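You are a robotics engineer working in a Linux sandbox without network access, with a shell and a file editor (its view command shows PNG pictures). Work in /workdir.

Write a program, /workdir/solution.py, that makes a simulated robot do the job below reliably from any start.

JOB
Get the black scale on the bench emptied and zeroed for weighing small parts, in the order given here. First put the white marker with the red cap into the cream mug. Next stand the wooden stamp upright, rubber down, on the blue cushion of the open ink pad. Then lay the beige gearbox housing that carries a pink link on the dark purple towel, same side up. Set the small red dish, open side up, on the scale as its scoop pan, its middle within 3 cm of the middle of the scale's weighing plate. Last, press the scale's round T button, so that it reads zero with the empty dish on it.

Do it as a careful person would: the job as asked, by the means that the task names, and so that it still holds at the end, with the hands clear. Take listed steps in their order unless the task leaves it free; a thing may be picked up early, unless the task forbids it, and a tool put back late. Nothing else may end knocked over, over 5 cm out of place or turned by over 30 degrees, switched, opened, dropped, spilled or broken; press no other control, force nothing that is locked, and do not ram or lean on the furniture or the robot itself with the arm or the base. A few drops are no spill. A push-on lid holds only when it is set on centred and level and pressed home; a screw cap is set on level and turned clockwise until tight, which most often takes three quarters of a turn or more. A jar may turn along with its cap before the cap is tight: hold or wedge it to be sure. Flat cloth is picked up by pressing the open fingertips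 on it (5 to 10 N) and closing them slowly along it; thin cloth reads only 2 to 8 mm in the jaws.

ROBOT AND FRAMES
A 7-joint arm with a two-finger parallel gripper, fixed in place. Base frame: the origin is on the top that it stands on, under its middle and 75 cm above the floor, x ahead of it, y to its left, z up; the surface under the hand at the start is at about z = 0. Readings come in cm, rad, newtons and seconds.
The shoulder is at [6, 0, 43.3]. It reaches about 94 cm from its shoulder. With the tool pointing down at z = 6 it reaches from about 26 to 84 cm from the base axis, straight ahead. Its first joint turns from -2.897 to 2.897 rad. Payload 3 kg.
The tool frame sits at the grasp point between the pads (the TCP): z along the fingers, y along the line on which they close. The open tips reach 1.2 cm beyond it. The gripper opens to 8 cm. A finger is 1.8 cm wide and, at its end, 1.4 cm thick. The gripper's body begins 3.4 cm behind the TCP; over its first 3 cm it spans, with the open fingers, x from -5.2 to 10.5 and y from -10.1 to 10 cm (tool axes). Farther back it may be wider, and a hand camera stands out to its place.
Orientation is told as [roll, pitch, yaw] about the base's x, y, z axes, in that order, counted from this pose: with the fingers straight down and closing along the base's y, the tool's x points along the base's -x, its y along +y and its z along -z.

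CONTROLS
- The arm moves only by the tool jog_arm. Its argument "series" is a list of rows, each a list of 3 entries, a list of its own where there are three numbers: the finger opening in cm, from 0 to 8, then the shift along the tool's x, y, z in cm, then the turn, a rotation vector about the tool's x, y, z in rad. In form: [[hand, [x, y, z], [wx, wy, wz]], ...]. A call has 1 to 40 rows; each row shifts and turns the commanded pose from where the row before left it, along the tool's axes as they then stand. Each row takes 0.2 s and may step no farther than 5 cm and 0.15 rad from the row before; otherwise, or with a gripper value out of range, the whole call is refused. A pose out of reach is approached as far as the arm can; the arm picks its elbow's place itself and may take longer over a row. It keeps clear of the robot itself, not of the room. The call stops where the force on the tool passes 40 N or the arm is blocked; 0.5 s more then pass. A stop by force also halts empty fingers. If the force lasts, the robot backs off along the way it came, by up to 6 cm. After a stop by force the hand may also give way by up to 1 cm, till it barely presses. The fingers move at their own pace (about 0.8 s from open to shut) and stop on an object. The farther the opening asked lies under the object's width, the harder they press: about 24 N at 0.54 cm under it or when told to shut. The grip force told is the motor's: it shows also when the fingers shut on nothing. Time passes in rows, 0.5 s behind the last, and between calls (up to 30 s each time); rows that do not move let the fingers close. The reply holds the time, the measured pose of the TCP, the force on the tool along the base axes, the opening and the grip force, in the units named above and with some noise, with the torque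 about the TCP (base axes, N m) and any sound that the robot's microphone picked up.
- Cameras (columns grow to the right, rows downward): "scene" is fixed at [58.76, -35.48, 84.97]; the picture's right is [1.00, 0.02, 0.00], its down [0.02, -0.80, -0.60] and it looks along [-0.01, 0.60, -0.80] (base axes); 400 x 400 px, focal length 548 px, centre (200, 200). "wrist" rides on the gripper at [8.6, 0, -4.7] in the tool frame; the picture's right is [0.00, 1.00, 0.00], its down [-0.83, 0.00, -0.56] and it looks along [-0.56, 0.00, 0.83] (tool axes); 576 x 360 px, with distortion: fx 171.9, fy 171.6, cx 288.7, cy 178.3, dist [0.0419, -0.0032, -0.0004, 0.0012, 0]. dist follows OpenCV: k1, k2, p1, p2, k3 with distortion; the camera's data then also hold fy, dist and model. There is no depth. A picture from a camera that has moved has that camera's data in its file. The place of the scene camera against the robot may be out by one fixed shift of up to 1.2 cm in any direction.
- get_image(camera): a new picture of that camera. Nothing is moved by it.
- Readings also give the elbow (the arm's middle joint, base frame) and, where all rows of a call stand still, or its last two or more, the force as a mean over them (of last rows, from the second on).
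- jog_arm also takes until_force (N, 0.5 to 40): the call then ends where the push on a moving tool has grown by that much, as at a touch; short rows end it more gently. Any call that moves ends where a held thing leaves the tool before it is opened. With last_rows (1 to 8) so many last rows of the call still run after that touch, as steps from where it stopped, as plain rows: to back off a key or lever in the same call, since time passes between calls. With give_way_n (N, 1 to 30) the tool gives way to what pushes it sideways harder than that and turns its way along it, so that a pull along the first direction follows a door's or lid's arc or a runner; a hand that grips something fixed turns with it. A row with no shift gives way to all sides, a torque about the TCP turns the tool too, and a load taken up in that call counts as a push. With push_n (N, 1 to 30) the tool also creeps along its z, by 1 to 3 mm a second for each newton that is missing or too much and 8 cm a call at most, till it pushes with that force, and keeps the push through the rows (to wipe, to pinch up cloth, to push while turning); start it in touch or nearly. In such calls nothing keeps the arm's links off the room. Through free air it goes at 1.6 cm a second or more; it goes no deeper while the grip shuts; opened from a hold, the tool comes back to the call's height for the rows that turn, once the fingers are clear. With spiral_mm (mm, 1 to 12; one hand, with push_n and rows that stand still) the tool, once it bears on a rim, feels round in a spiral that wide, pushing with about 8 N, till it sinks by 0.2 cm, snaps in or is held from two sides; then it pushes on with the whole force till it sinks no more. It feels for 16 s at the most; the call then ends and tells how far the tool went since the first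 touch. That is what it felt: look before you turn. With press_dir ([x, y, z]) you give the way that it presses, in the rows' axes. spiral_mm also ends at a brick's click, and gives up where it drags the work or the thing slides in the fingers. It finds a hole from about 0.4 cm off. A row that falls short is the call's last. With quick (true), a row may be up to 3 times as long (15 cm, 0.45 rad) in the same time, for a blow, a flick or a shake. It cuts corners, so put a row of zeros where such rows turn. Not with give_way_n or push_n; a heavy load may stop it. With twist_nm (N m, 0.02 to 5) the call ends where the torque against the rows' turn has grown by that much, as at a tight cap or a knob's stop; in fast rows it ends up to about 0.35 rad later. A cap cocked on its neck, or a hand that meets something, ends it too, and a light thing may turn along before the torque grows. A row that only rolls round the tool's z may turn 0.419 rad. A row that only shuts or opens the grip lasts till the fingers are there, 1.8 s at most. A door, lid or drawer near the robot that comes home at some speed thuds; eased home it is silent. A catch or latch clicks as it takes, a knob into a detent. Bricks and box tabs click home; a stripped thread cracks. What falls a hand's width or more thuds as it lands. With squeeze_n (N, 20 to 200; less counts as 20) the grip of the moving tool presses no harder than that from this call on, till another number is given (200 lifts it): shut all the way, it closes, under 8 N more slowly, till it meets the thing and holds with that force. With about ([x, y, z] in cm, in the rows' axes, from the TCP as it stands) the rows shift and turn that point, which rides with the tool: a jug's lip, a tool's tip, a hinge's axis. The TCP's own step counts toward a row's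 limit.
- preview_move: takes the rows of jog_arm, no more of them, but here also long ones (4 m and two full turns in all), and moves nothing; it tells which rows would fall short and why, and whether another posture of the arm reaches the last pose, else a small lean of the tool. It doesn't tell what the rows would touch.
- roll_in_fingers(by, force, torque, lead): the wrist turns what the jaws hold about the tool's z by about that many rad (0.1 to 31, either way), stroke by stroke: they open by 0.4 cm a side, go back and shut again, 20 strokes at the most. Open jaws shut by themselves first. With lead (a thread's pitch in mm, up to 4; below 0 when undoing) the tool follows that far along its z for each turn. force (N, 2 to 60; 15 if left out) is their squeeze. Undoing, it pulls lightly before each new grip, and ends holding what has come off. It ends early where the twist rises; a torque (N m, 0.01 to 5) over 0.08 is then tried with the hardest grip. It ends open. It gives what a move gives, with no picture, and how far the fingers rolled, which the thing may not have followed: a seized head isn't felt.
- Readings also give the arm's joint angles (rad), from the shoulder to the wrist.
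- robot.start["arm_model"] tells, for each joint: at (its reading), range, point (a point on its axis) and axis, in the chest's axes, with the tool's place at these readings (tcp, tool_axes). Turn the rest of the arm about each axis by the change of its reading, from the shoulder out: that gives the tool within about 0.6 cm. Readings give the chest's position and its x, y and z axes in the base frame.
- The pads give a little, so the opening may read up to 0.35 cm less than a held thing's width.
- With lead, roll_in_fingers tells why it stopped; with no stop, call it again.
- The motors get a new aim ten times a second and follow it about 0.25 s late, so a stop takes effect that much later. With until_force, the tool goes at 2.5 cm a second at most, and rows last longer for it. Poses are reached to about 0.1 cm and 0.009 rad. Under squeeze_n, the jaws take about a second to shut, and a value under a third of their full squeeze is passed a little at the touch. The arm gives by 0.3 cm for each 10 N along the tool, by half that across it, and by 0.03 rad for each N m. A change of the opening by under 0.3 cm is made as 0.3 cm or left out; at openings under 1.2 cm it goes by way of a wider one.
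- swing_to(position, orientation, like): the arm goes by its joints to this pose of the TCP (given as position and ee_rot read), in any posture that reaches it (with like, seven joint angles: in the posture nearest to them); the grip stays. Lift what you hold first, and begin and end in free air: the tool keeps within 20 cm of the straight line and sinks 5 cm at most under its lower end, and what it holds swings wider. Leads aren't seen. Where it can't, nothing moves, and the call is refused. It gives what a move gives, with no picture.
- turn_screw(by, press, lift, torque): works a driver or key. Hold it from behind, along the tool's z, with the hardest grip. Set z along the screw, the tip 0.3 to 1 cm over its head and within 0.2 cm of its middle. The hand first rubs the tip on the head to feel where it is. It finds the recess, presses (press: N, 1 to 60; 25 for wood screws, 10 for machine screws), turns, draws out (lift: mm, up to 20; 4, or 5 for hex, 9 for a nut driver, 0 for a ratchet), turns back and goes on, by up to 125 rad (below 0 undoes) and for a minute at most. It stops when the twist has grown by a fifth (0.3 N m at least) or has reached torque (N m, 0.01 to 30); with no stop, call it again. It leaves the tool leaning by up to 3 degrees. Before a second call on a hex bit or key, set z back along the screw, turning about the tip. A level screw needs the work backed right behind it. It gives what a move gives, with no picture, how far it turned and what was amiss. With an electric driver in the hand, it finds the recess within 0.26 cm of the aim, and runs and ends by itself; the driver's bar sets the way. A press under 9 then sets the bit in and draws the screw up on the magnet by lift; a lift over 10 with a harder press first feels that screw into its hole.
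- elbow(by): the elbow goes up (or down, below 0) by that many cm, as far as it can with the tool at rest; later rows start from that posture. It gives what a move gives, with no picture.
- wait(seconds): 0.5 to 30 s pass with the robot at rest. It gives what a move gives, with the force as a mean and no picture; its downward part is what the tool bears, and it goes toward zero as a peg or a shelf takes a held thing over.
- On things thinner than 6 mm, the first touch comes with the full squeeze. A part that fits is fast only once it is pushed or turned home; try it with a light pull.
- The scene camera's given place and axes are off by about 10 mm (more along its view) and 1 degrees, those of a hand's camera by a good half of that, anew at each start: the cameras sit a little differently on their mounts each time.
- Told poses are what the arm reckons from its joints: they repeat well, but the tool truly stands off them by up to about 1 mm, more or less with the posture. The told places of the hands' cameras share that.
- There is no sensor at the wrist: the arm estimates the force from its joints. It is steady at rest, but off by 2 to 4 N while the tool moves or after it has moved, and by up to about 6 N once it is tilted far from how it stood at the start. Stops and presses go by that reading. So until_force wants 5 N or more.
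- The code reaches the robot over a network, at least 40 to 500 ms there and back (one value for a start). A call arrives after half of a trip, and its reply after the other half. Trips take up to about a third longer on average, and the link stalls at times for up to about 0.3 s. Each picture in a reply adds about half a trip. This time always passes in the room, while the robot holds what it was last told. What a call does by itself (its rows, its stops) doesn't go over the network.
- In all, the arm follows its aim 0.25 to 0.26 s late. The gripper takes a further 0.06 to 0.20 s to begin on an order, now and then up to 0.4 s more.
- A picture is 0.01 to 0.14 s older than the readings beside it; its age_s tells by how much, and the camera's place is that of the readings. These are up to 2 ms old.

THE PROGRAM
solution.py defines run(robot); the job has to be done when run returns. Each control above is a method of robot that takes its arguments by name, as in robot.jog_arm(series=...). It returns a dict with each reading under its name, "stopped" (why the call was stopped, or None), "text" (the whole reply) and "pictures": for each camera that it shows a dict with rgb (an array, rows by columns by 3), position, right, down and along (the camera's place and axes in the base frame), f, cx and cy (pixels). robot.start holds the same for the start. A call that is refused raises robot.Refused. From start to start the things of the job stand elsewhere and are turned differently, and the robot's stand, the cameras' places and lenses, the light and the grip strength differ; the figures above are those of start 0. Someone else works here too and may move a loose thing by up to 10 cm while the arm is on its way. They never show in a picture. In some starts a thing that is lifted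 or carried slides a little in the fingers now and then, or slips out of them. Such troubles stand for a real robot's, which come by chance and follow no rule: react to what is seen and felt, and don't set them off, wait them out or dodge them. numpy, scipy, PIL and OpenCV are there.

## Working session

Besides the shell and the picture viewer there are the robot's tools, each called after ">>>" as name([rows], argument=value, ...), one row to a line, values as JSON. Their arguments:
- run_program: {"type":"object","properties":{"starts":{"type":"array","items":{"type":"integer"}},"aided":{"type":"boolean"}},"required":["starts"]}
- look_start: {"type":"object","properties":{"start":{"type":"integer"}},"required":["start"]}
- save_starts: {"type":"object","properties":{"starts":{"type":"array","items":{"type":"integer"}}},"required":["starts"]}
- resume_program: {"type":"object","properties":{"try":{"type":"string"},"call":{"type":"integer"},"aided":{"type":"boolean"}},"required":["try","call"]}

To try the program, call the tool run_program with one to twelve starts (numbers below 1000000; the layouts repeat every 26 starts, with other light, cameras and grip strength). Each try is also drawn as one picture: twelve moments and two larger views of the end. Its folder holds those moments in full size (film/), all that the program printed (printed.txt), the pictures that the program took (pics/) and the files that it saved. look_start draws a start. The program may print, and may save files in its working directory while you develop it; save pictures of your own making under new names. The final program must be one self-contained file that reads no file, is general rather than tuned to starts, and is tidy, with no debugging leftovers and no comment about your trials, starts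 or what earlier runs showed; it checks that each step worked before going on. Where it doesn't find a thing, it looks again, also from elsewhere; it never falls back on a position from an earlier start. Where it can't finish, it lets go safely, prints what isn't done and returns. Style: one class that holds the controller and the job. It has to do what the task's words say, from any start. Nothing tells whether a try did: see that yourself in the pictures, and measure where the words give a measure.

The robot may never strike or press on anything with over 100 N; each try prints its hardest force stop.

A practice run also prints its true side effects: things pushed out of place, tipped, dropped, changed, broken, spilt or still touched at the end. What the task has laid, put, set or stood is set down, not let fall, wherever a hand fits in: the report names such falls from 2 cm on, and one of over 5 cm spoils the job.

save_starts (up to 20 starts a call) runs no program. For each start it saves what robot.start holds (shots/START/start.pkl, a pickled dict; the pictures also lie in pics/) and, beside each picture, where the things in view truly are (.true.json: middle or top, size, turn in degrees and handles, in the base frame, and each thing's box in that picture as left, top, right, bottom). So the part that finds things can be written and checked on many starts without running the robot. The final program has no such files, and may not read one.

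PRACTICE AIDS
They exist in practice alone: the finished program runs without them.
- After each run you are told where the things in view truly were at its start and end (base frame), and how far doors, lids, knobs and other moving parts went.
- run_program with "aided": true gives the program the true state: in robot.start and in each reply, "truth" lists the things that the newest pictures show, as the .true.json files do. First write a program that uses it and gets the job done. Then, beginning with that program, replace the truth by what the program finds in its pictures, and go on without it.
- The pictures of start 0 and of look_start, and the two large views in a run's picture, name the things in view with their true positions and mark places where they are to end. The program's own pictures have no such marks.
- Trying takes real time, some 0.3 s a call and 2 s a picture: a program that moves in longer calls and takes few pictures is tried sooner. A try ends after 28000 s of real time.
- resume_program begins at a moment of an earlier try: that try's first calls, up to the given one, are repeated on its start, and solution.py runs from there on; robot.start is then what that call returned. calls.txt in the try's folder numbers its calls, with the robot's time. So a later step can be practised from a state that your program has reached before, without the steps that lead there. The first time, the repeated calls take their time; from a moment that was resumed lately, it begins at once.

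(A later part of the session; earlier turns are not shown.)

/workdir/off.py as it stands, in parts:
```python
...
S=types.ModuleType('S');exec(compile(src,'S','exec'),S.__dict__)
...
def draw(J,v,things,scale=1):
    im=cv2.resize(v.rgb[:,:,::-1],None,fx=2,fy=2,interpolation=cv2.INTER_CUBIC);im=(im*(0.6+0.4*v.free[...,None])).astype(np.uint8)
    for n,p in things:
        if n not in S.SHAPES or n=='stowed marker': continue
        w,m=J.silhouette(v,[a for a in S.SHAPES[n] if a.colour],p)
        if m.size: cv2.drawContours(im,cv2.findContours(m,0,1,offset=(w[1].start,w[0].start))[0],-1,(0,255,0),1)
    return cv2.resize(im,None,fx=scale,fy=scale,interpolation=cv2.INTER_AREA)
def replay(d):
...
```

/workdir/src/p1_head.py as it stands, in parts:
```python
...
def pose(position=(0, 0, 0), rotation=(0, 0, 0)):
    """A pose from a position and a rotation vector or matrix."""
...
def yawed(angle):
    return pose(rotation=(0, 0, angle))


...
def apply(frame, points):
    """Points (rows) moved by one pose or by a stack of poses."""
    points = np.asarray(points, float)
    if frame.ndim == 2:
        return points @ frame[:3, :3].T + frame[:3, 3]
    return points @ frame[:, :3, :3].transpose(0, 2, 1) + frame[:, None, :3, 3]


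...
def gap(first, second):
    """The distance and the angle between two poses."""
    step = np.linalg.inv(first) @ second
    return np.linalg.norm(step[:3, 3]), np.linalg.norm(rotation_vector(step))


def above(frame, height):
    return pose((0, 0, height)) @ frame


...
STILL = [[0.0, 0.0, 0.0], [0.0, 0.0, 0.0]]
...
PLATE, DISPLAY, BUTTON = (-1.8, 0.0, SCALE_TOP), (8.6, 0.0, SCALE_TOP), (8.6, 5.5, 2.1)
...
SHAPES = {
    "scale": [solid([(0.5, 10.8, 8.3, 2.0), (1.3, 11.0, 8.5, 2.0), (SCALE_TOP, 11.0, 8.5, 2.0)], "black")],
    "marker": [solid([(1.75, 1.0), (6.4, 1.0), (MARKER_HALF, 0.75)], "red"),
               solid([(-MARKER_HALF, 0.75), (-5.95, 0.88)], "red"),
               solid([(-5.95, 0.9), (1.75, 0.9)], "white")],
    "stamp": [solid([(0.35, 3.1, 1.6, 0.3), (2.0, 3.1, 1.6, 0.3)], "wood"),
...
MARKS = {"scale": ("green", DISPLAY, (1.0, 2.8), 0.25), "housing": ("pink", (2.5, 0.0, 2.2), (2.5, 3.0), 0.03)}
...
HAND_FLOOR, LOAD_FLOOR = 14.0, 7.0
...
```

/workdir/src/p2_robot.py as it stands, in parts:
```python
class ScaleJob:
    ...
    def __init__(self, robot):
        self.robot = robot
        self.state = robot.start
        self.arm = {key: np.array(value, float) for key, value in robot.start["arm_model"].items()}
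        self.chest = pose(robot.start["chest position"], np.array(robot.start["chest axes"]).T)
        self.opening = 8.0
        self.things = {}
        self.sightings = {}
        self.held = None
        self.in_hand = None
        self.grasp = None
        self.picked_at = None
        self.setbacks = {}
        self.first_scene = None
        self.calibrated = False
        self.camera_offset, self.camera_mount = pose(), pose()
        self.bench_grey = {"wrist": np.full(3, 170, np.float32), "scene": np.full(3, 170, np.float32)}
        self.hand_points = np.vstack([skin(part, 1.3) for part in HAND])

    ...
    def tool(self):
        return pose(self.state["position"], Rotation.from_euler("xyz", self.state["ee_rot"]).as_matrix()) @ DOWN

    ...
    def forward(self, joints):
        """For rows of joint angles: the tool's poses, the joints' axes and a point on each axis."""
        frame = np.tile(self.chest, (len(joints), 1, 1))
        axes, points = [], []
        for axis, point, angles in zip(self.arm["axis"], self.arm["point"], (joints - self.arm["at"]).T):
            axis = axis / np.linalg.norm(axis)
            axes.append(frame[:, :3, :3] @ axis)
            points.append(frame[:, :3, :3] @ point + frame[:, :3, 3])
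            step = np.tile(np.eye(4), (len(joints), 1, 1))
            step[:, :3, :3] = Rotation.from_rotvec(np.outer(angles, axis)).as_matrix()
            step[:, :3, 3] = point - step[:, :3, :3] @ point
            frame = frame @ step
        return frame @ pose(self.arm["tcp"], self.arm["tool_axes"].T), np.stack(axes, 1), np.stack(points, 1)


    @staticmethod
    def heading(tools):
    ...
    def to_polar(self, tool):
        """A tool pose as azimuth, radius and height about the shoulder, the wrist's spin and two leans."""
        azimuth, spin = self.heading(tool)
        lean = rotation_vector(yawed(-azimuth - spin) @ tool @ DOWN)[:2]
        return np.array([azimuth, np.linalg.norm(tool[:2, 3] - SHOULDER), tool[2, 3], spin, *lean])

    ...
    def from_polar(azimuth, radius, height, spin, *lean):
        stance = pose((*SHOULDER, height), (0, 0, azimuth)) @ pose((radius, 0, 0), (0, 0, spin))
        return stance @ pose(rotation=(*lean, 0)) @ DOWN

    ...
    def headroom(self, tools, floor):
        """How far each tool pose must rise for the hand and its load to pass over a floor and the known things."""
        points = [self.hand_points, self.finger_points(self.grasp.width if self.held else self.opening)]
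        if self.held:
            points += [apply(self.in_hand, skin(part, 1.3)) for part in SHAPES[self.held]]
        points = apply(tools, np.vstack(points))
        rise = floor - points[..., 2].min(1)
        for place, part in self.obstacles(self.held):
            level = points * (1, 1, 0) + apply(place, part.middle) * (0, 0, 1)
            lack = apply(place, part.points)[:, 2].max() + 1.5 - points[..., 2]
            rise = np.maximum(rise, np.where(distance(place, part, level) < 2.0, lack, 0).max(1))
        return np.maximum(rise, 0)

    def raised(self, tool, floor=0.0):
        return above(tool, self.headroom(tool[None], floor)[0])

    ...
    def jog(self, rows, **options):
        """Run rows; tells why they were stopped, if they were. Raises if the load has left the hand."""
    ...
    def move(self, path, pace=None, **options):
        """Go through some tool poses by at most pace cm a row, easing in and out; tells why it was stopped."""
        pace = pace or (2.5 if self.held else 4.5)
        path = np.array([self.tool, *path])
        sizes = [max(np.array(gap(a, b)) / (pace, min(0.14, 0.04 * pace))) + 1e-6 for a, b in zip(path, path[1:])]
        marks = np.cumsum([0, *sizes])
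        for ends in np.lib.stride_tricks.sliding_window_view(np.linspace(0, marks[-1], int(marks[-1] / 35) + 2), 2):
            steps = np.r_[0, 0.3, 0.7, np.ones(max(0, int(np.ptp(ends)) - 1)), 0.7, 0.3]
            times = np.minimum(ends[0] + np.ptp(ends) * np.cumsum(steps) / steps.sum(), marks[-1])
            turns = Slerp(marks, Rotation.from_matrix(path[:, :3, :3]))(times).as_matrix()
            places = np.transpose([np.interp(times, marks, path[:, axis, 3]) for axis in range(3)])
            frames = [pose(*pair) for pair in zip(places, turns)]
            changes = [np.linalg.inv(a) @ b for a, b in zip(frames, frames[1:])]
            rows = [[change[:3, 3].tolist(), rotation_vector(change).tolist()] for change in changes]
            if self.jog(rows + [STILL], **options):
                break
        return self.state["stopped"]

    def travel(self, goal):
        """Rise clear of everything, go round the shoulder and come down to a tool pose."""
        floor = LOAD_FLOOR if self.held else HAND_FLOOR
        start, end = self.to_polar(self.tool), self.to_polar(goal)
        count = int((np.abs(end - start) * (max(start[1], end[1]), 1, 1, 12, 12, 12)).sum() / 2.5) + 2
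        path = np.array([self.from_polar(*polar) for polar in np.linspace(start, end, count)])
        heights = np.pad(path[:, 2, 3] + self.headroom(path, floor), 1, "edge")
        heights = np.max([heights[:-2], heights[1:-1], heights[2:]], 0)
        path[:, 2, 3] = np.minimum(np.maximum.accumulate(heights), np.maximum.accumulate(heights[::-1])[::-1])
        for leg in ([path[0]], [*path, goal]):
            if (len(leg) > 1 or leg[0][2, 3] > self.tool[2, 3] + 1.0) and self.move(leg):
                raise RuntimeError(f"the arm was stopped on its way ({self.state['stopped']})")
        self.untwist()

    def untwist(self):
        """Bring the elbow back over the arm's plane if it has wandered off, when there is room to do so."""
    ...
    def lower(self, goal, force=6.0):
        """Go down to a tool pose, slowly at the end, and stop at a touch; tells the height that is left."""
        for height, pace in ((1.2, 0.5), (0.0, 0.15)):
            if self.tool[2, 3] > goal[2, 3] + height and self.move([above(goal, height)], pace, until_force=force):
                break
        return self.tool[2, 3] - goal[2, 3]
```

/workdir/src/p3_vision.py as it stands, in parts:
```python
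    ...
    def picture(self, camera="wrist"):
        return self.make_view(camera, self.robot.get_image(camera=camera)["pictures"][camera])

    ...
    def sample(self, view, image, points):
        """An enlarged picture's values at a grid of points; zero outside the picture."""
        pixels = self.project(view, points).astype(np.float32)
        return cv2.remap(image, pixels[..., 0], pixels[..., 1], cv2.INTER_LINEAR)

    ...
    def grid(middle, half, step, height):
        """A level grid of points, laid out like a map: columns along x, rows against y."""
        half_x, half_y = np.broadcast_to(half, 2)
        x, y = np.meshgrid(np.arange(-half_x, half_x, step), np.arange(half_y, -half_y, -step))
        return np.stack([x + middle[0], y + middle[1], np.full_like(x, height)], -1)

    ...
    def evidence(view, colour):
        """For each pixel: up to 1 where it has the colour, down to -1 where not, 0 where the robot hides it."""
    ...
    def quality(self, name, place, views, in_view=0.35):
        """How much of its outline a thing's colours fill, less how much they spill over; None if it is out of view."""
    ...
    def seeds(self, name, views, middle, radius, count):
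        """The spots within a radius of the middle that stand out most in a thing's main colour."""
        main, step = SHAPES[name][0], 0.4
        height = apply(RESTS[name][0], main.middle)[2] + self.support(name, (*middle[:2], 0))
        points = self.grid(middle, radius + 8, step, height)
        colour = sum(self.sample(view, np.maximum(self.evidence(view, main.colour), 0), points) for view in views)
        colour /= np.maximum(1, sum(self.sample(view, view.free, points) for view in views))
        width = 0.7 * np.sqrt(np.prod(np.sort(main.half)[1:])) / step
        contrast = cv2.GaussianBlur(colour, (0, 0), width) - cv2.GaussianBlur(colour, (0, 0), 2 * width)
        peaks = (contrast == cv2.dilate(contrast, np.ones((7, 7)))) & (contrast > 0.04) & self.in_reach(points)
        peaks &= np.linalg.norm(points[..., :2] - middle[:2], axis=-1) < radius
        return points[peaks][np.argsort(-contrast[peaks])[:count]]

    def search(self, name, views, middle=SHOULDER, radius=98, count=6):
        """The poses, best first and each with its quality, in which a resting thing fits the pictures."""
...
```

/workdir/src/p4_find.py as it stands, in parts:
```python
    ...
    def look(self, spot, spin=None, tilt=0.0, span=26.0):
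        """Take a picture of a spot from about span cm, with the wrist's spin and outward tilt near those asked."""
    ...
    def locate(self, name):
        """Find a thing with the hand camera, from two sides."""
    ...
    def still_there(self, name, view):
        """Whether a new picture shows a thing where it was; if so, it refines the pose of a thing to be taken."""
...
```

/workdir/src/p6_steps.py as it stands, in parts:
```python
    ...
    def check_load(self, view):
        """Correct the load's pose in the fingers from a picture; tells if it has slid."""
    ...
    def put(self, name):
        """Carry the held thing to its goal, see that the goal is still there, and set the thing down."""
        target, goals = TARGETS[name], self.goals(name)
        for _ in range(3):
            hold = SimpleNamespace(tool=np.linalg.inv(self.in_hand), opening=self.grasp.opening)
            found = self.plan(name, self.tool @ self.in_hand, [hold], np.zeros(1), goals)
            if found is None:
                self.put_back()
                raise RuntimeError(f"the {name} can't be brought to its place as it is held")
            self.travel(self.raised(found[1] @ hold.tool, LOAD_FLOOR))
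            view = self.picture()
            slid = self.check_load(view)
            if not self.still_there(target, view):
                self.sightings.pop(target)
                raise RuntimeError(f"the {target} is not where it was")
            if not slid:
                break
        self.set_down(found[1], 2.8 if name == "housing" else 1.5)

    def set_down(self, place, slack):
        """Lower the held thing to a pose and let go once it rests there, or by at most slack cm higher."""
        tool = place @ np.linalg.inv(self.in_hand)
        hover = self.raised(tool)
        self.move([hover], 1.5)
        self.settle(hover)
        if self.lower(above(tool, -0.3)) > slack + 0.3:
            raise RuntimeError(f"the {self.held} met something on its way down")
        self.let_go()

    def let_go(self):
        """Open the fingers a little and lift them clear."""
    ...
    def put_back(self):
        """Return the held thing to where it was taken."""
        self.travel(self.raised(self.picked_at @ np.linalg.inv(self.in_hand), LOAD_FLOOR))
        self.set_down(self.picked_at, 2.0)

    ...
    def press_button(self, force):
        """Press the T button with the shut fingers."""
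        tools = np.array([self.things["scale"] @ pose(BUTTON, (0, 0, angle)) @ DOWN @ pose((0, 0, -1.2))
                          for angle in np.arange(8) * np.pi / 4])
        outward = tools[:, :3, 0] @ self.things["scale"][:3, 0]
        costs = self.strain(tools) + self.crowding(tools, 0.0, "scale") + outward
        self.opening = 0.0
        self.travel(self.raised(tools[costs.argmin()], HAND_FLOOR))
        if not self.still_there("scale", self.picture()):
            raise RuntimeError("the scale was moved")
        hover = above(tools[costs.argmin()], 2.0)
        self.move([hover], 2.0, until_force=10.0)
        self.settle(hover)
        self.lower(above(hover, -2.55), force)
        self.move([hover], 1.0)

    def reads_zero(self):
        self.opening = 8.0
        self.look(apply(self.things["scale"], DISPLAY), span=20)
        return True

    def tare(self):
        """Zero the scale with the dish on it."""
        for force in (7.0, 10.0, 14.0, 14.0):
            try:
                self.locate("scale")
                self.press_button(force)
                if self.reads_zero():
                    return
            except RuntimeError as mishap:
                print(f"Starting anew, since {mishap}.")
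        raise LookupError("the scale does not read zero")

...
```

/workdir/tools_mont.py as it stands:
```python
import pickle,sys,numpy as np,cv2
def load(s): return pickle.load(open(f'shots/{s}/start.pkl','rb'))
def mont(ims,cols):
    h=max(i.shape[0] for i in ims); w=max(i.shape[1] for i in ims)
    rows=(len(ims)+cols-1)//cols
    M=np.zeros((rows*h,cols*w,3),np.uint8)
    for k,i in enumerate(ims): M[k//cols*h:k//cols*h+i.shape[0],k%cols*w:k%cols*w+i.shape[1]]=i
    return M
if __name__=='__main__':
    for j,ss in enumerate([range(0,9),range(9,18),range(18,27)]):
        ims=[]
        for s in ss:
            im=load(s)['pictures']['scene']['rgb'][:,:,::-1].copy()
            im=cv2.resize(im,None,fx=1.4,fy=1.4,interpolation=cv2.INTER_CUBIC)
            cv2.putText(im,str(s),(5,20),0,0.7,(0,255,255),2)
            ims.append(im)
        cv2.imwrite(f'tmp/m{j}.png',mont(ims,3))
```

```bash
cd /workdir; cat off.py show.py inhand.py; ls runs; ls runs/008_start2 runs/008_start2/pics | head -40
```

```text
"offline helpers"
import pickle,glob,time,sys,numpy as np,cv2,types
src=''.join(open(f).read() for f in sorted(glob.glob('src/p*.py')))
S=types.ModuleType('S');exec(compile(src,'S','exec'),S.__dict__)
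from tools_mont import mont
np.set_printoptions(precision=2,suppress=True,linewidth=220)
NAMES={'marker':'marker pen','stamp':'rubber stamp','housing':'housing with a loose link','dish':'reject dish','mug':'mug','pad':'ink pad','scale':'parts scale pan'}
def true_pose(T,n):
    t=T[NAMES[n]];c=np.array(t.get('centre',t.get('top')),float);Y=S.yawed(np.radians(t['yaw']));P=S.pose
    if n=='marker': return P(c)@Y@S.pitched(np.pi/2)
    if n=='housing': return P(c)@Y@P((-0.22,0,-1.1))@S.yawed(np.pi/2)
    if n=='scale': return P(c)@Y@P((0,-1.8,-1.8))@S.yawed(-np.pi/2)
    if n=='mug': return P(c)@Y@P((-1.9,0,-4.8))
    return P(c-[0,0,{'stamp':3.9,'dish':1.3,'mug':4.8,'pad':1.4}[n]])@Y
def err(n,p,t):
    ax=2 if n=='marker' else 0
    a=np.arctan2(p[1,ax],p[0,ax])-np.arctan2(t[1,ax],t[0,ax]);per=2*np.pi if n in('marker','mug') else np.pi
    return np.r_[(p-t)[:3,3],np.degrees((a+per/2)%per-per/2)]
def tdict(ts):
    T={}
    for t in ts: T.setdefault(t['name']+('2' if t['name']=='ink pad' and 'centre' in t else ''),t)
    return T
def load(path):
    o=pickle.load(open(path,'rb'));J=S.ScaleJob(types.SimpleNamespace(start=o['start']))
    T=tdict(o['start'].get('truth',[])+[t for l in o['log'] for t in l['truth'] or []])
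    def view(k):
        l=o['log'][k] if isinstance(k,int) else [l for l in o['log'] if l['tag']==k][0]
        J.state=l['read'];return J.make_view(l['cam'],l['pic'])
    return o,J,T,view
def draw(J,v,things,scale=1):
    im=cv2.resize(v.rgb[:,:,::-1],None,fx=2,fy=2,interpolation=cv2.INTER_CUBIC);im=(im*(0.6+0.4*v.free[...,None])).astype(np.uint8)
    for n,p in things:
        if n not in S.SHAPES or n=='stowed marker': continue
        w,m=J.silhouette(v,[a for a in S.SHAPES[n] if a.colour],p)
        if m.size: cv2.drawContours(im,cv2.findContours(m,0,1,offset=(w[1].start,w[0].start))[0],-1,(0,255,0),1)
    return cv2.resize(im,None,fx=scale,fy=scale,interpolation=cv2.INTER_AREA)
def replay(d):
    o=pickle.load(open(f'{d}/out.pkl','rb'));J=S.ScaleJob(types.SimpleNamespace(start=o['start']))
    def view(k,restore=True,hide=None):
        l=o['log'][k];J.state=l['read']
        if restore:
            for a,b in l['J'].items(): setattr(J,a,dict(b) if isinstance(b,dict) else b)
        p=dict(l['pic']);p['rgb']=cv2.imdecode(p['rgb'],1)
        v=J.make_view(l['cam'],p)
        if hide is False: J.aim(v,False)
        return v
    def truth(k): return tdict((o['log'][k]['truth'] or [])+[t for l in o['log'][:k][::-1] for t in l['truth'] or []]+o['start'].get('truth',[]))
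    return o,J,view,truth
"show.py rundir pic pic ... : overlay the program's belief"
from off import *
o,J,view,truth=replay(sys.argv[1]);ims=[]
for k in map(int,sys.argv[2:]):
    v=view(k);th=[(n,p) for n,p in J.things.items() if n!=J.held]+([(J.held,J.tool@J.in_hand)] if J.held else [])
    im=draw(J,v,th,0.5 if v.camera=='wrist' else 0.45)
    im=cv2.copyMakeBorder(im,0,360-im.shape[0],0,576-im.shape[1],0)
    cv2.putText(im,'%d %s'%(k,o['log'][k]['tag'][-50:]),(3,14),0,0.45,(0,255,255),1);ims.append(im)
cv2.imwrite('tmp/a.png',mont(ims,2))
from off import *
for d in sys.argv[1:]:
  o,J,view,truth=replay(d)
  for k,l in enumerate(o['log']):
    n=l['J']['held']
    if n and l['truth'] and l['cam']=='wrist':
        T=tdict(l['truth'])
        if NAMES[n] not in T: continue
        v=view(k,hide=False);t=T[NAMES[n]];b=J.tool@np.linalg.inv(J.grasp.tool)
        mid={'marker':(0,0,0),'stamp':(0,0,3.9),'housing':(0,0.22,1.1),'dish':(0,0,1.3)}[n]
        E=lambda b:((np.array(t['centre'])-S.apply(b,mid))@J.tool[:3,:3])[[0,2]]
        A=lambda p:np.degrees(S.rotation_vector(np.linalg.inv(J.tool)@p@np.linalg.inv(b)@J.tool)[1])
        line='%2d %-18s g%d w%.2f nom %s q%.2f'%(k,l['tag'][-18:],J.grasp.index,l['read']['gripper_width'],E(b),J.quality(n,b,[v]) or -1)
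        o0=J.overlap(n,b,[v])
        fr=J.tool if n!='marker' else b@S.pose((0,0,J.grasp.tool[2,3]))
        for f in (((0,2,4),J.tool),((2,4) if n=='marker' else (4,),fr)):
            p=J.fit(n,b,[v],*f,sizes=(0.6,0.2))
            line+=' | %s a%.0f gain%.2f q%.2f'%(E(p),A(p),(J.overlap(n,p,[v])-o0)/abs(o0),J.quality(n,p,[v]) or -1)
        print(line,'tilt',t.get('tilt'))
003_start9
004_start0
005_start1
005_start12
005_start15
005_start16
005_start17
005_start2
005_start21
005_start25
005_start3
005_start4
005_start6
005_start8
006_start0
007_start0
008_start0
008_start1
008_start2
runs/008_start2:
calls.txt
film
film.png
out.pkl
pics
printed.txt
solution.py
trace.txt

runs/008_start2/pics:
000_scene.json
000_scene.png
000_wrist.json
000_wrist.png
001_scene.json
001_scene.png
004_wrist.json
004_wrist.png
008_wrist.json
008_wrist.png
011_wrist.json
011_wrist.png
014_wrist.json
014_wrist.png
016_wrist.json
016_wrist.png
019_wrist.json
019_wrist.png
021_wrist.json
021_wrist.png
028_wrist.json
028_wrist.png
029_scene.json
029_scene.png
031_wrist.json
031_wrist.png
034_wrist.json
034_wrist.png
035_scene.json
```

View /workdir/start0/pics/000_scene.png

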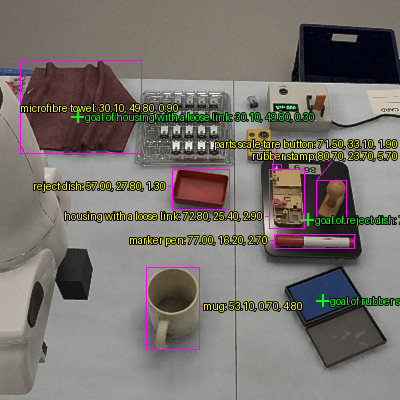

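```bash
cd /workdir; grep -v '^   #' runs/008_start2/trace.txt | tr '\n' ';' | sed 's/;   pic /,p/g' | cut -c1-4000; echo; tail -3 runs/008_start2/trace.txt; cat runs/008_start2/printed.txt
```

```text
locate scale,p0 scene #1,p1 wrist #3,p2 wrist #6,p3 wrist #8,p4 wrist #10,p5 wrist #12,p6 wrist #14,p7 wrist #16,p8 wrist #21;calibrate; <- calibrate True;recognise scale 8; <- recognise scale True [66.85, 24.2, 0.0];recognise marker 20; <- recognise marker True [74.15, 22.59, 2.73];recognise stamp 20; <- recognise stamp True [69.44, 25.56, 1.8];recognise housing 20; <- recognise housing True [61.87, 26.79, 1.8];recognise dish 20; <- recognise False; <- locate scale None [66.85, 24.2, 0.0];locate mug,p9 scene #22,p10 wrist #24,p11 wrist #26;recognise mug 6; <- recognise mug True [49.95, 3.54, 0.0]; <- locate mug None [49.95, 3.54, 0.0];locate pad,p12 scene #27,p13 wrist #29,p14 wrist #31;recognise pad 6; <- recognise pad True [92.28, 3.11, 0.0]; <- locate pad None [92.28, 3.11, 0.0];pick marker;best_grasp marker; <- best_grasp (59, 3.4),p15 wrist #33;still_there marker; <- still_there marker True [74.15, 22.58, 2.73];others_moved marker; <- others_moved False,p16 wrist #35;still_there marker; <- still_there marker True [74.17, 22.6, 2.73];others_moved marker; <- others_moved False;lower; <- lower 0.023186912383102776,p17 wrist #41;check_load; <- check_load False;put marker,p18 wrist #44;check_load; <- check_load False;still_there mug; <- still_there mug True [49.95, 3.54, 0.0];set_down 1.5;lower; <- lower 0.026232490434438205;let_go;in_place marker,p19 wrist #52,p20 wrist #54; <- in_place True;pick stamp;best_grasp stamp; <- best_grasp (177, 5.5),p21 wrist #56;still_there stamp; <- still_there stamp True [69.41, 25.56, 1.8];others_moved stamp; <- others_moved False,p22 wrist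 #58;still_there stamp; <- still_there stamp True [69.36, 25.58, 1.8];others_moved stamp; <- others_moved False;lower; <- lower 0.03000000000000025,p23 wrist #64;check_load; <- check_load False;put stamp,p24 wrist #67;check_load; <- check_load False;still_there pad; <- still_there pad True [92.28, 3.11, 0.0];set_down 1.5;lower; <- lower 0.3199999999999994;let_go;in_place stamp;locate stamp,p25 wrist #78,p26 wrist #80;recognise stamp 6; <- recognise stamp True [92.41, 3.14, 1.4]; <- locate stamp None [92.41, 3.14, 1.4]; <- in_place True;locate towel,p27 scene #81,p28 wrist #83,p29 wrist #85;recognise towel 6; <- recognise towel True [20.58, 48.63, 0.0]; <- locate towel None [20.58, 48.63, 0.0];pick housing;best_grasp housing; <- best_grasp (1, 8.0),p30 wrist #87;still_there housing; <- still_there housing True [61.9, 26.79, 1.8];others_moved housing; <- others_moved False,p31 wrist #89;still_there housing; <- still_there housing True [61.85, 26.78, 1.8];others_moved housing; <- others_moved False;lower; <- lower -0.010000000000000231,p32 wrist #95;check_load; <- check_load False;put housing,p33 wrist #98;check_load; <- check_load False;still_there towel; <- still_there towel True [20.58, 48.63, 0.0];set_down 2.8;lower; <- lower 0.1100000000000001;let_go;in_place housing;locate housing,p34 wrist #108,p35 wrist #110;recognise housing 6; <- recognise housing True [17.5, 48.62, 0.5]; <- locate housing None [17.5, 48.62, 0.5]; <- in_place True;pick dish;locate dish,p36 scene #111,p37 wrist #113,p38 wrist #115;recognise dish 6; <- recognise dish True [24.83, 18.4, 0.0]; <- locate dish None [24.83, 18.4, 0.0];best_grasp dish; <- best_grasp (9, 2.8),p39 wrist #117;still_there dish; <- still_there dish True [24.78, 18.42, 0.0];others_moved dish; <- others_moved False,p40 wrist #119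;still_there dish; <- still_there dish True [24.73, 18.44, 0.0];others_moved dish; <- others_moved False;lower; <- lower -0.040000000000000036,p41 wrist #125;check_load; <- check_load False;put dish,p42 wrist #128;check_load; <- check_load False;still_there scale; <- still_there scale True [66.85, 24.2, 0.0];set_down 1.5;lower; <- lower 0.20999999999999996;let_go;in_place dish;locate dish,p43 wrist #136,p44 wrist #138;recognise dish 6; <- recognise dish True [67.27, 22.36, 1.8]; <- locate dish None [67.27, 22.36, 1.8]; <- in_place True;locate scale,p45 wrist #140,p46 wrist #142;recognise sc

   pic 65 wrist #185
 <- reads_zero True
cpu 36
Done: the scale is emptied and reads zero with the dish on it.
```

```bash
cd /workdir; cat > /tmp/t1.py <<'E'
import sys; sys.path.insert(0,'/workdir')
from off import *
o,J,view,truth=replay('runs/008_start2')
vs=[view(k) for k in (45,46,47)]
for k in (45,46,47): print(o['log'][k]['tag'])
P=J.things['scale']
for v in vs:
    print(J.quality('scale',P,[v]))
    colour,middle,half,least=S.MARKS['scale']
    patch=J.grid(middle,half,0.2,middle[2])
    print([(J.sample(v,J.evidence(v,colour),S.apply(t,patch))>0.2).mean() for t in (P,P@S.yawed(np.pi))])
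print([(q,p[:3,3]) for q,p in J.search('scale',vs[:2],P[:3,3],6,4)],P[:3,3])
E
python3 /tmp/t1.py; python3 show.py runs/008_start2 45 46 64 65
```

```text
locate:scale
locate:scale
locate:scale
0.8186654071953853
[np.float64(0.9857142857142858), np.float64(0.0)]
0.8734500206047172
[np.float64(0.9714285714285714), np.float64(0.0)]
0.8031702186111851
[np.float64(0.8928571428571429), np.float64(0.0)]
[] [66.85 24.2   0.  ]
```

View /workdir/tmp/a.png

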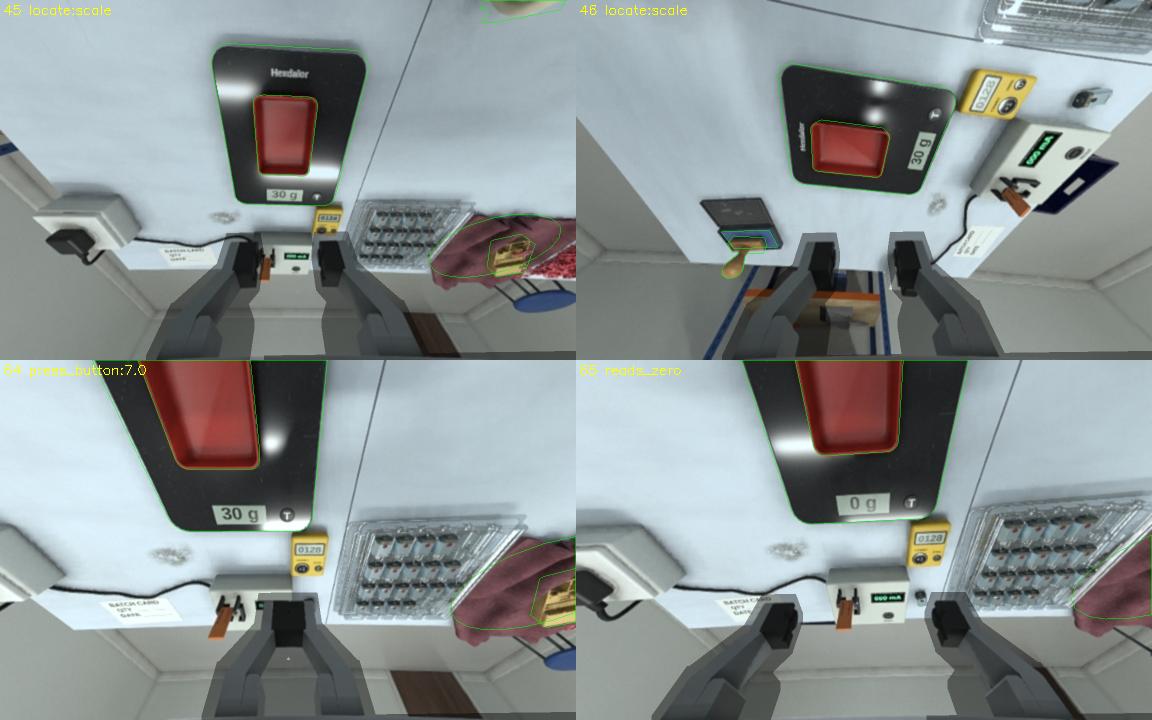

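```bash
cd /workdir; cat > /tmp/t2.py <<'E'
import sys; sys.path.insert(0,'/workdir')
from off import *
o,J,view,truth=replay('runs/008_start2')
ims=[]
for k in (45,46,47,62,63,64,65,4,5,6,7,8):
    v=view(k)
    P=o['log'][64]['J']['things']['scale']
    g=S.apply(P@S.pose(S.DISPLAY,(0,0,np.pi/2)),J.grid((0,0),(3.5,1.7),0.025,0))
    im=J.sample(v,v.image,g)
    ims.append(np.clip(im[:,:,::-1]*200,0,255).astype(np.uint8))
cv2.imwrite('tmp/a.png',mont(ims,4))
E
python3 /tmp/t2.py; grep -n -A12 '^press_button' runs/008_start2/trace.txt | cut -c1-200 | tail -14; grep 'reach' runs/008_start1/trace.txt | head -3 | cut -c1-330
```

```text
345:press_button 7.0
346-   #177 jog t384 n7  [61.4, 32.89, 15.25] F [0.7, 0.5, 0.3] w 0.0 g 16.7 j3 -0.06  
347-   pic 64 wrist #178
348-still_there scale
349- <- still_there scale True [66.94, 24.26, 0.0]
350-   #179 jog t390 n8 {'until_force': 10.0} [61.49, 32.79, 5.29] F [0.6, -0.2, -0.7] w 0.0 g 17.2 j3 -0.06  
351-lower 7.0
352-   #180 jog t392 n6 {'until_force': 7.0} [61.4, 32.87, 3.95] F [0.8, -1.0, -0.5] w 0.0 g 16.5 j3 -0.05  
353-   #181 jog t395 n12 {'until_force': 7.0} [61.4, 32.88, 3.03] F [-1.9, -0.1, 4.5] w 0.0 g 16.6 j3 -0.05  {'heard': 'click'}
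354- <- lower 0.2799999999999998
355-   #182 jog t397 n6  [61.41, 32.88, 5.04] F [2.3, 0.3, -1.8] w 0.0 g 16.7 j3 -0.05  
356-reads_zero
357-   #183 jog t399 n6  [61.43, 32.86, 15.26] F [1.5, 0.6, -1.1] w 7.95 g 0.2 j3 -0.08  
   #79 jog t165 n32  [61.49, 6.3, 23.45] F [2.0, 2.6, -2.2] w 1.91 g 31.3 j3 1.06  {'out of reach, approached as far as the arm can': 'row 4 (row 4: joint 5, 6 at its end (1 is at the shoulder); short by 0.5 cm and 0.087 rad)'}
   #80 jog t166 n24  [61.25, 6.7, 23.66] F [2.4, 0.7, -1.3] w 1.91 g 30.9 j3 1.06  {'out of reach, approached as far as the arm can': 'row 3 (row 3: joint 5, 6 at its end (1 is at the shoulder); short by 0.2 cm and 0.052 rad)'}
   #81 jog t168 n24  [61.05, 7.22, 23.54] F [2.4, 0.7, -2.2] w 1.91 g 30.8 j3 1.05  {'out of reach, approached as far as the arm can': 'row 3 (row 3: joint 5, 6 at its end (1 is at the shoulder); short by 0.2 cm and 0.052 rad)'}
```

View /workdir/tmp/a.png

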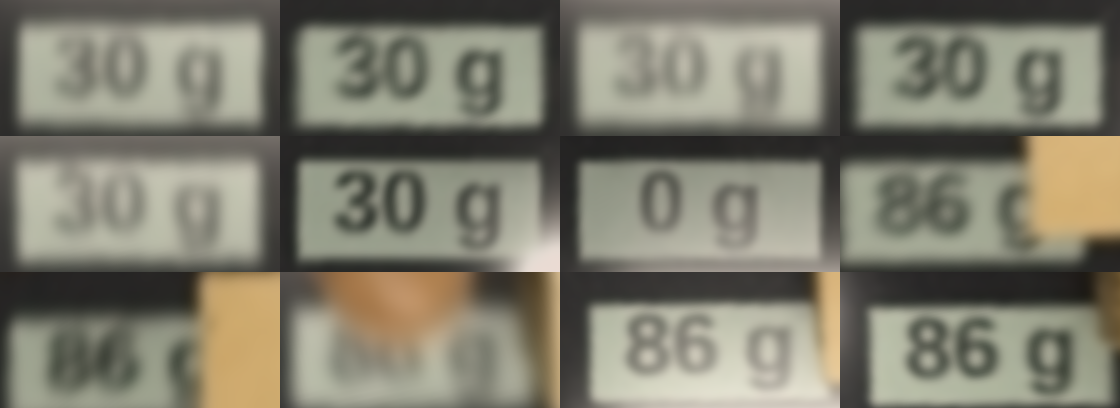

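```bash
cd /workdir; python3 - <<'E'
import re
def sub(f,a,b,n=1):
    s=open(f).read(); assert a in s,(f,a); open(f,'w').write(s.replace(a,b,n))
f='src/p2_robot.py'
sub(f,'''easing in and out; tells why it was stopped."""''','''easing in and out; tells why it ended early."""''')
sub(f,'''            frames = [pose(*pair) for pair in zip(places, turns)]
''','''            frames = [self.tool, *(pose(*pair) for pair in zip(places[1:], turns[1:]))]
''')
sub(f,'''            if self.jog(rows + [STILL], **options):
                break
        return self.state["stopped"]
''','''            if self.jog(rows + [STILL], **options):
                return self.state["stopped"]
            if np.any(np.array(gap(self.tool, frames[-1])) > (1.5, 0.08)):
                return "out of reach"
        return None
''')
sub(f,'''        for leg in ([path[0]], [*path, goal]):
            if (len(leg) > 1 or leg[0][2, 3] > self.tool[2, 3] + 1.0) and self.move(leg):
                raise RuntimeError(f"the arm was stopped on its way ({self.state['stopped']})")
        self.untwist()
''','''        if path[0, 2, 3] > self.tool[2, 3] + 1.0:
            self.move(path[:1])
        hindrance = self.move([*path, goal])
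        if hindrance:
            raise RuntimeError(f"the arm was held up on its way ({hindrance})")
        self.untwist()
''')
sub(f,'''np.stack(points, 1)


''','''np.stack(points, 1)

''')
f='src/p3_vision.py'
sub(f,'''        return points[peaks][np.argsort(-contrast[peaks])[:count]]
''','''        spots = list(points[peaks][np.argsort(-contrast[peaks])[:count]])
        return spots or [np.array([*middle[:2], height])]
''')
f='src/p4_find.py'
s=open(f).read(); open(f,'w').write(s.lstrip('\n').join(['\n','']))
f='src/p6_steps.py'
sub(f,'''            self.travel(self.raised(found[1] @ hold.tool, LOAD_FLOOR))
            view = self.picture()
            slid = self.check_load(view)
            if not self.still_there(target, view):
''','''            hover = self.raised(found[1] @ hold.tool, LOAD_FLOOR)
            self.travel(hover)
            view = self.picture()
            slid = self.check_load(view)
            if not self.still_there(target, view) and not self.still_there(target, self.glance(target, hover)):
''')
sub(f,'''    def set_down(self, place, slack):
        """Lower the held thing to a pose and let go once it rests there, or by at most slack cm higher."""
''','''    def glance(self, name, hover):
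        """Take a picture of a thing from beside the load, and return to a tool pose."""
        view = self.look(apply(self.things[name], SHAPES[name][0].middle), span=20)
        self.travel(hover)
        return view

    def set_down(self, place, slack):
        """Lower the held thing to a pose and let go once it rests there, or by at most slack cm higher."""
''')
sub(f,'''        self.travel(self.raised(self.picked_at @ np.linalg.inv(self.in_hand), LOAD_FLOOR))
''','''        self.in_hand = np.linalg.inv(self.grasp.tool)
        self.travel(self.raised(self.picked_at @ self.grasp.tool, LOAD_FLOOR))
''')
sub(f,'''        self.opening = 8.0
        self.look(apply(self.things["scale"], DISPLAY), span=20)
        return True
''','''        """Whether the display shows "0 g": a tall hollow ring, then a small one with a tail, and nothing more."""
        display, step = self.things["scale"] @ pose(DISPLAY, (0, 0, np.pi / 2)), 0.05
        x, y = self.grid((0, 0), (2.3, 0.8), step, 0)[..., :2].transpose(2, 0, 1)
        strokes = [np.exp(-((np.hypot((x - middle[0]) / half[0], (y - middle[1]) / half[1]) - 1) / 0.4) ** 2)
                   for middle, half in (((-1.0, 0.1), (0.38, 0.62)), ((0.85, -0.05), (0.42, 0.45)))]
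        strokes.append(np.exp(-((x - 1.25) / 0.17) ** 2) * (y < 0.4))
        template = np.max(strokes, 0).astype(np.float32)
        self.opening = 8.0
        for tilt in (0.0, 0.35):
            view = self.look(display[:3, 3], tilt=tilt, span=20)
            grey = self.sample(view, view.image.mean(2), apply(display, self.grid((0, 0), (2.8, 1.3), step, 0)))
            ink = cv2.morphologyEx(grey, cv2.MORPH_BLACKHAT, np.ones((25, 25), np.uint8))
            if cv2.matchTemplate(ink, template, cv2.TM_CCOEFF_NORMED).max() > 0.62:
                return True
        return False
''')
sub(f,'''                self.locate("scale")
                self.press_button(force)
''','''                if "scale" not in self.sightings:
                    self.locate("scale")
                self.press_button(force)
''')
sub(f,'''            raise RuntimeError("the scale was moved")
''','''            self.sightings.pop("scale")
            raise RuntimeError("the scale was moved")
''')
sub(f,'''            if self.held:
                self.lower(above(self.tool, 1.0 - self.tool[2, 3]))
            self.let_go()
''','''            if self.held:
                self.travel(self.from_polar(self.to_polar(self.tool)[0], 50.0, self.tool[2, 3], 0.0, 0.0, 0.0))
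                self.lower(above(self.tool, 1.5 - self.tool[2, 3]))
            self.let_go()
''')
E
cat > /tmp/t2.py <<'E'
import sys; sys.path.insert(0,'/workdir')
from off import *
o,J,view,truth=replay('runs/008_start2')
mt=cv2.matchTemplate
def spy(a,b,c):
    r=mt(a,b,c); print('%.2f'%r.max(),end=' '); return r
S.cv2.matchTemplate=spy
for k in (45,46,47,62,63,64,65,4,5,6,7,8):
    v=view(k)
    J.things['scale']=o['log'][64]['J']['things']['scale']
    J.look=lambda *a,**k:v
    print(k,J.reads_zero())
E
python3 /tmp/t2.py; python3 inhand.py runs/007_start0 runs/008_start1 | cut -c1-170 | awk 'NR%2==0' | head -50
```

```text
0.56 0.56 45 False
0.59 0.59 46 False
0.56 0.56 47 False
0.65 62 True
0.62 0.62 63 False
0.60 0.60 64 False
0.94 65 True
0.51 0.51 4 False
0.44 0.44 5 False
0.33 0.33 6 False
0.24 0.24 7 False
0.17 0.17 8 False
16 put:marker         g54 w1.92 nom [0.03 0.03] q0.68 | [ 0.17 -0.23] a3 gain0.12 q0.70 | [-0.01 -0.11] a-1 gain0.03 q0.68 tilt 72
19 locate:mug         g54 w1.92 nom [-0.15  0.31] q0.65 | [ 0.12 -0.28] a-1 gain0.27 q0.74 | [-0.06 -0.09] a-5 gain0.20 q0.72 tilt 26
21 locate:mug         g54 w1.92 nom [-0.27  0.61] q0.30 | [ 6.14 -1.12] a-104 gain1.13 q0.40 | [ 6.56 -1.36] a-103 gain1.13 q0.40 tilt 30
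23 locate:mug         g54 w1.92 nom [-0.3   0.67] q0.62 | [ 0.09 -0.15] a-6 gain0.72 q0.77 | [-0.07  0.02] a-9 gain0.63 q0.74 tilt 30
25 locate:mug         g54 w1.92 nom [-0.25  0.64] q0.64 | [ 0.24 -0.19] a-4 gain0.51 q0.78 | [-0.01  0.  ] a-9 gain0.43 q0.75 tilt 30
27 locate:mug         g54 w1.92 nom [-0.26  0.64] q0.65 | [ 0.21 -0.09] a-3 gain0.40 q0.79 | [-0.06  0.05] a-8 gain0.34 q0.77 tilt 30
29 locate:mug         g54 w1.92 nom [-0.23  0.64] q0.59 | [ 0.29 -0.18] a-4 gain1.16 q0.72 | [-0.01 -0.05] a-9 gain0.95 q0.70 tilt 24
31 locate:mug         g54 w1.92 nom [-0.2  0.6] q0.61 | [ 0.31 -0.39] a-5 gain1.00 q0.77 | [ 0.04 -0.1 ] a-9 gain0.83 q0.74 tilt 30
33 put:marker         g54 w1.92 nom [-0.26  0.63] q0.60 | [ 0.21 -0.32] a-4 gain0.97 q0.74 | [-0.11 -0.11] a-9 gain0.83 q0.72 tilt 80
36 locate:mug         g54 w1.92 nom [-0.25  0.62] q0.59 | [ 0.14 -0.21] a-6 gain0.75 q0.74 | [-0.02 -0.02] a-8 gain0.71 q0.72 tilt 30
38 locate:mug         g54 w1.92 nom [-0.29  0.61] q0.30 | [ 4.85 -0.34] a-107 gain1.15 q0.45 | [ 6.41 -1.43] a-103 gain1.14 q0.40 tilt 30
40 locate:mug         g54 w1.89 nom [-0.43  0.83] q0.54 | [ 0.31 -0.26] a-7 gain3.87 q0.77 | [-0.02 -0.08] a-13 gain3.53 q0.74 tilt 34
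42 locate:mug         g54 w1.76 nom [-0.49  0.91] q0.25 | [ 6.65 -1.39] a-102 gain1.09 q0.37 | [ 6.24 -1.11] a-103 gain1.09 q0.38 tilt 42
44 locate:mug         g54 w1.76 nom [-0.42  0.98] q0.56 | [ 0.28 -0.28] a-5 gain1.23 q0.82 | [-0.12  0.07] a-12 gain1.03 q0.77 tilt 41
46 locate:mug         g54 w1.76 nom [-0.38  0.91] q0.54 | [ 0.26 -0.3 ] a-8 gain2.08 q0.80 | [-0.03  0.05] a-12 gain1.83 q0.75 tilt 41
48 put:marker         g54 w1.73 nom [-0.45  0.97] q0.50 | [ 0.27 -0.4 ] a-6 gain55.57 q0.75 | [-0.21 -0.11] a-14 gain48.22 q0.71 tilt 83
51 locate:mug         g54 w1.69 nom [-0.47  1.03] q0.47 | [ 0.21 -0.3 ] a-9 gain5.32 q0.76 | [-0.04  0.04] a-14 gain4.93 q0.71 tilt 46
53 locate:mug         g54 w1.69 nom [-0.54  0.97] q0.23 | [ 5.03 -0.41] a-105 gain1.11 q0.45 | [ 6.02 -1.12] a-103 gain1.11 q0.42 tilt 46
55 locate:mug         g54 w1.69 nom [-0.46  1.03] q0.50 | [ 0.28 -0.38] a-8 gain10.68 q0.78 | [-0.02 -0.02] a-14 gain9.26 q0.74 tilt 46
57 locate:mug         g54 w1.68 nom [-0.69  1.29] q0.20 | [ 8.06 -2.04] a-99 gain1.07 q0.30 | [ 5.83 -0.84] a-102 gain1.07 q0.38 tilt 49
59 locate:mug         g54 w1.68 nom [-0.59  1.27] q0.46 | [ 0.38 -0.42] a-9 gain4.97 q0.82 | [-0.09  0.11] a-16 gain4.19 q0.75 tilt 49
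67 :marker/check_load g55 w1.70 nom [ 0.16 -0.01] q0.72 | [ 0.29 -0.39] a2 gain0.10 q0.77 | [ 0.13 -0.23] a-2 gain0.05 q0.75 tilt 54
77 :marker/check_load g39 w1.70 nom [0.12 0.01] q0.74 | [ 0.29 -0.35] a3 gain0.10 q0.78 | [ 0.06 -0.14] a-2 gain0.05 q0.76 tilt 55
15 pick:marker        g50 w1.91 nom [0.09 0.04] q0.77 | [1.04 0.26] a8 gain0.03 q0.82 | [0.14 0.17] a2 gain0.01 q0.77 tilt 0
17 locate:mug         g50 w1.91 nom [0.07 0.01] q0.75 | [ 0.46 -0.29] a-1 gain0.04 q0.79 | [ 0.3  -0.19] a-3 gain0.02 q0.77 tilt 12
19 put:marker         g50 w1.91 nom [0.08 0.1 ] q0.49 | [ 0.43 -0.25] a-1 gain0.16 q0.51 | [ 0.13 -0.12] a-3 gain0.07 q0.49 tilt 73
21 locate:mug         g50 w1.91 nom [0.09 0.08] q0.76 | [ 0.47 -0.25] a-1 gain0.06 q0.80 | [ 0.35 -0.14] a-3 gain0.05 q0.78 tilt 12
23 locate:mug         g50 w1.91 nom [0.08 0.05] q0.74 | [ 0.4  -0.31] a-1 gain0.08 q0.78 | [ 0.28 -0.21] a-4 gain0.05 q0.76 tilt 11
25 put:marker         g50 w1.91 nom [0.06 0.12] q0.53 | [ 0.4  -0.17] a-0 gain0.50 q0.55 | [0.04 0.03] a-1 gain0.13 q0.53 tilt 73
27 locate:mug         g50 w1.91 nom [0.05 0.11] q0.75 | [ 0.39 -0.21] a-1 gain0.03 q0.78 | [ 0.26 -0.12] a-3 gain0.01 q0.77 tilt 12
29 locate:mug         g50 w1.91 nom [0.03 0.08] q0.63 | [ 0.12 -0.51] a-4 gain0.17 q0.66 | [-0.06 -0.52] a-7 gain0.14 q0.65 tilt 12
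31 put:marker         g50 w1.91 nom [0.06 0.12] q0.45 | [0.3 0.1] a3 gain0.05 q0.47 | [-0.02  0.19] a1 gain0.02 q0.45 tilt 73
33 locate:mug         g50 w1.91 nom [0.04 0.11] q0.75 | [ 0.39 -0.24] a-1 gain0.04 q0.79 | [ 0.26 -0.13] a-4 gain0.02 q0.77 tilt 12
```

```bash
cd /workdir; sed -i 's/max() > 0.62:/max() > 0.78:/' src/p6_steps.py; cat > /tmp/t3.py <<'E'
import sys; sys.path.insert(0,'/workdir')
from off import *
ims=[]
for d,ks in (('runs/007_start0',(16,21,48)),('runs/008_start1',(15,19,34))):
  o,J,view,truth=replay(d)
  for k in ks:
    v=view(k,hide=False)
    b=J.tool@np.linalg.inv(J.grasp.tool)
    im=draw(J,v,[('marker',b)],0.5)[:,170:410]
    e=cv2.resize(((J.evidence(v,'white')+1)*127).astype(np.uint8),None,fx=.5,fy=.5)[:,170:410]
    r=cv2.resize(((J.evidence(v,'red')+1)*127).astype(np.uint8),None,fx=.5,fy=.5)[:,170:410]
    ims.append(np.hstack([im,np.dstack([e,e,r])]))
cv2.imwrite('tmp/a.png',mont(ims,3))
E
python3 /tmp/t3.py
```

```text
(no output)
```

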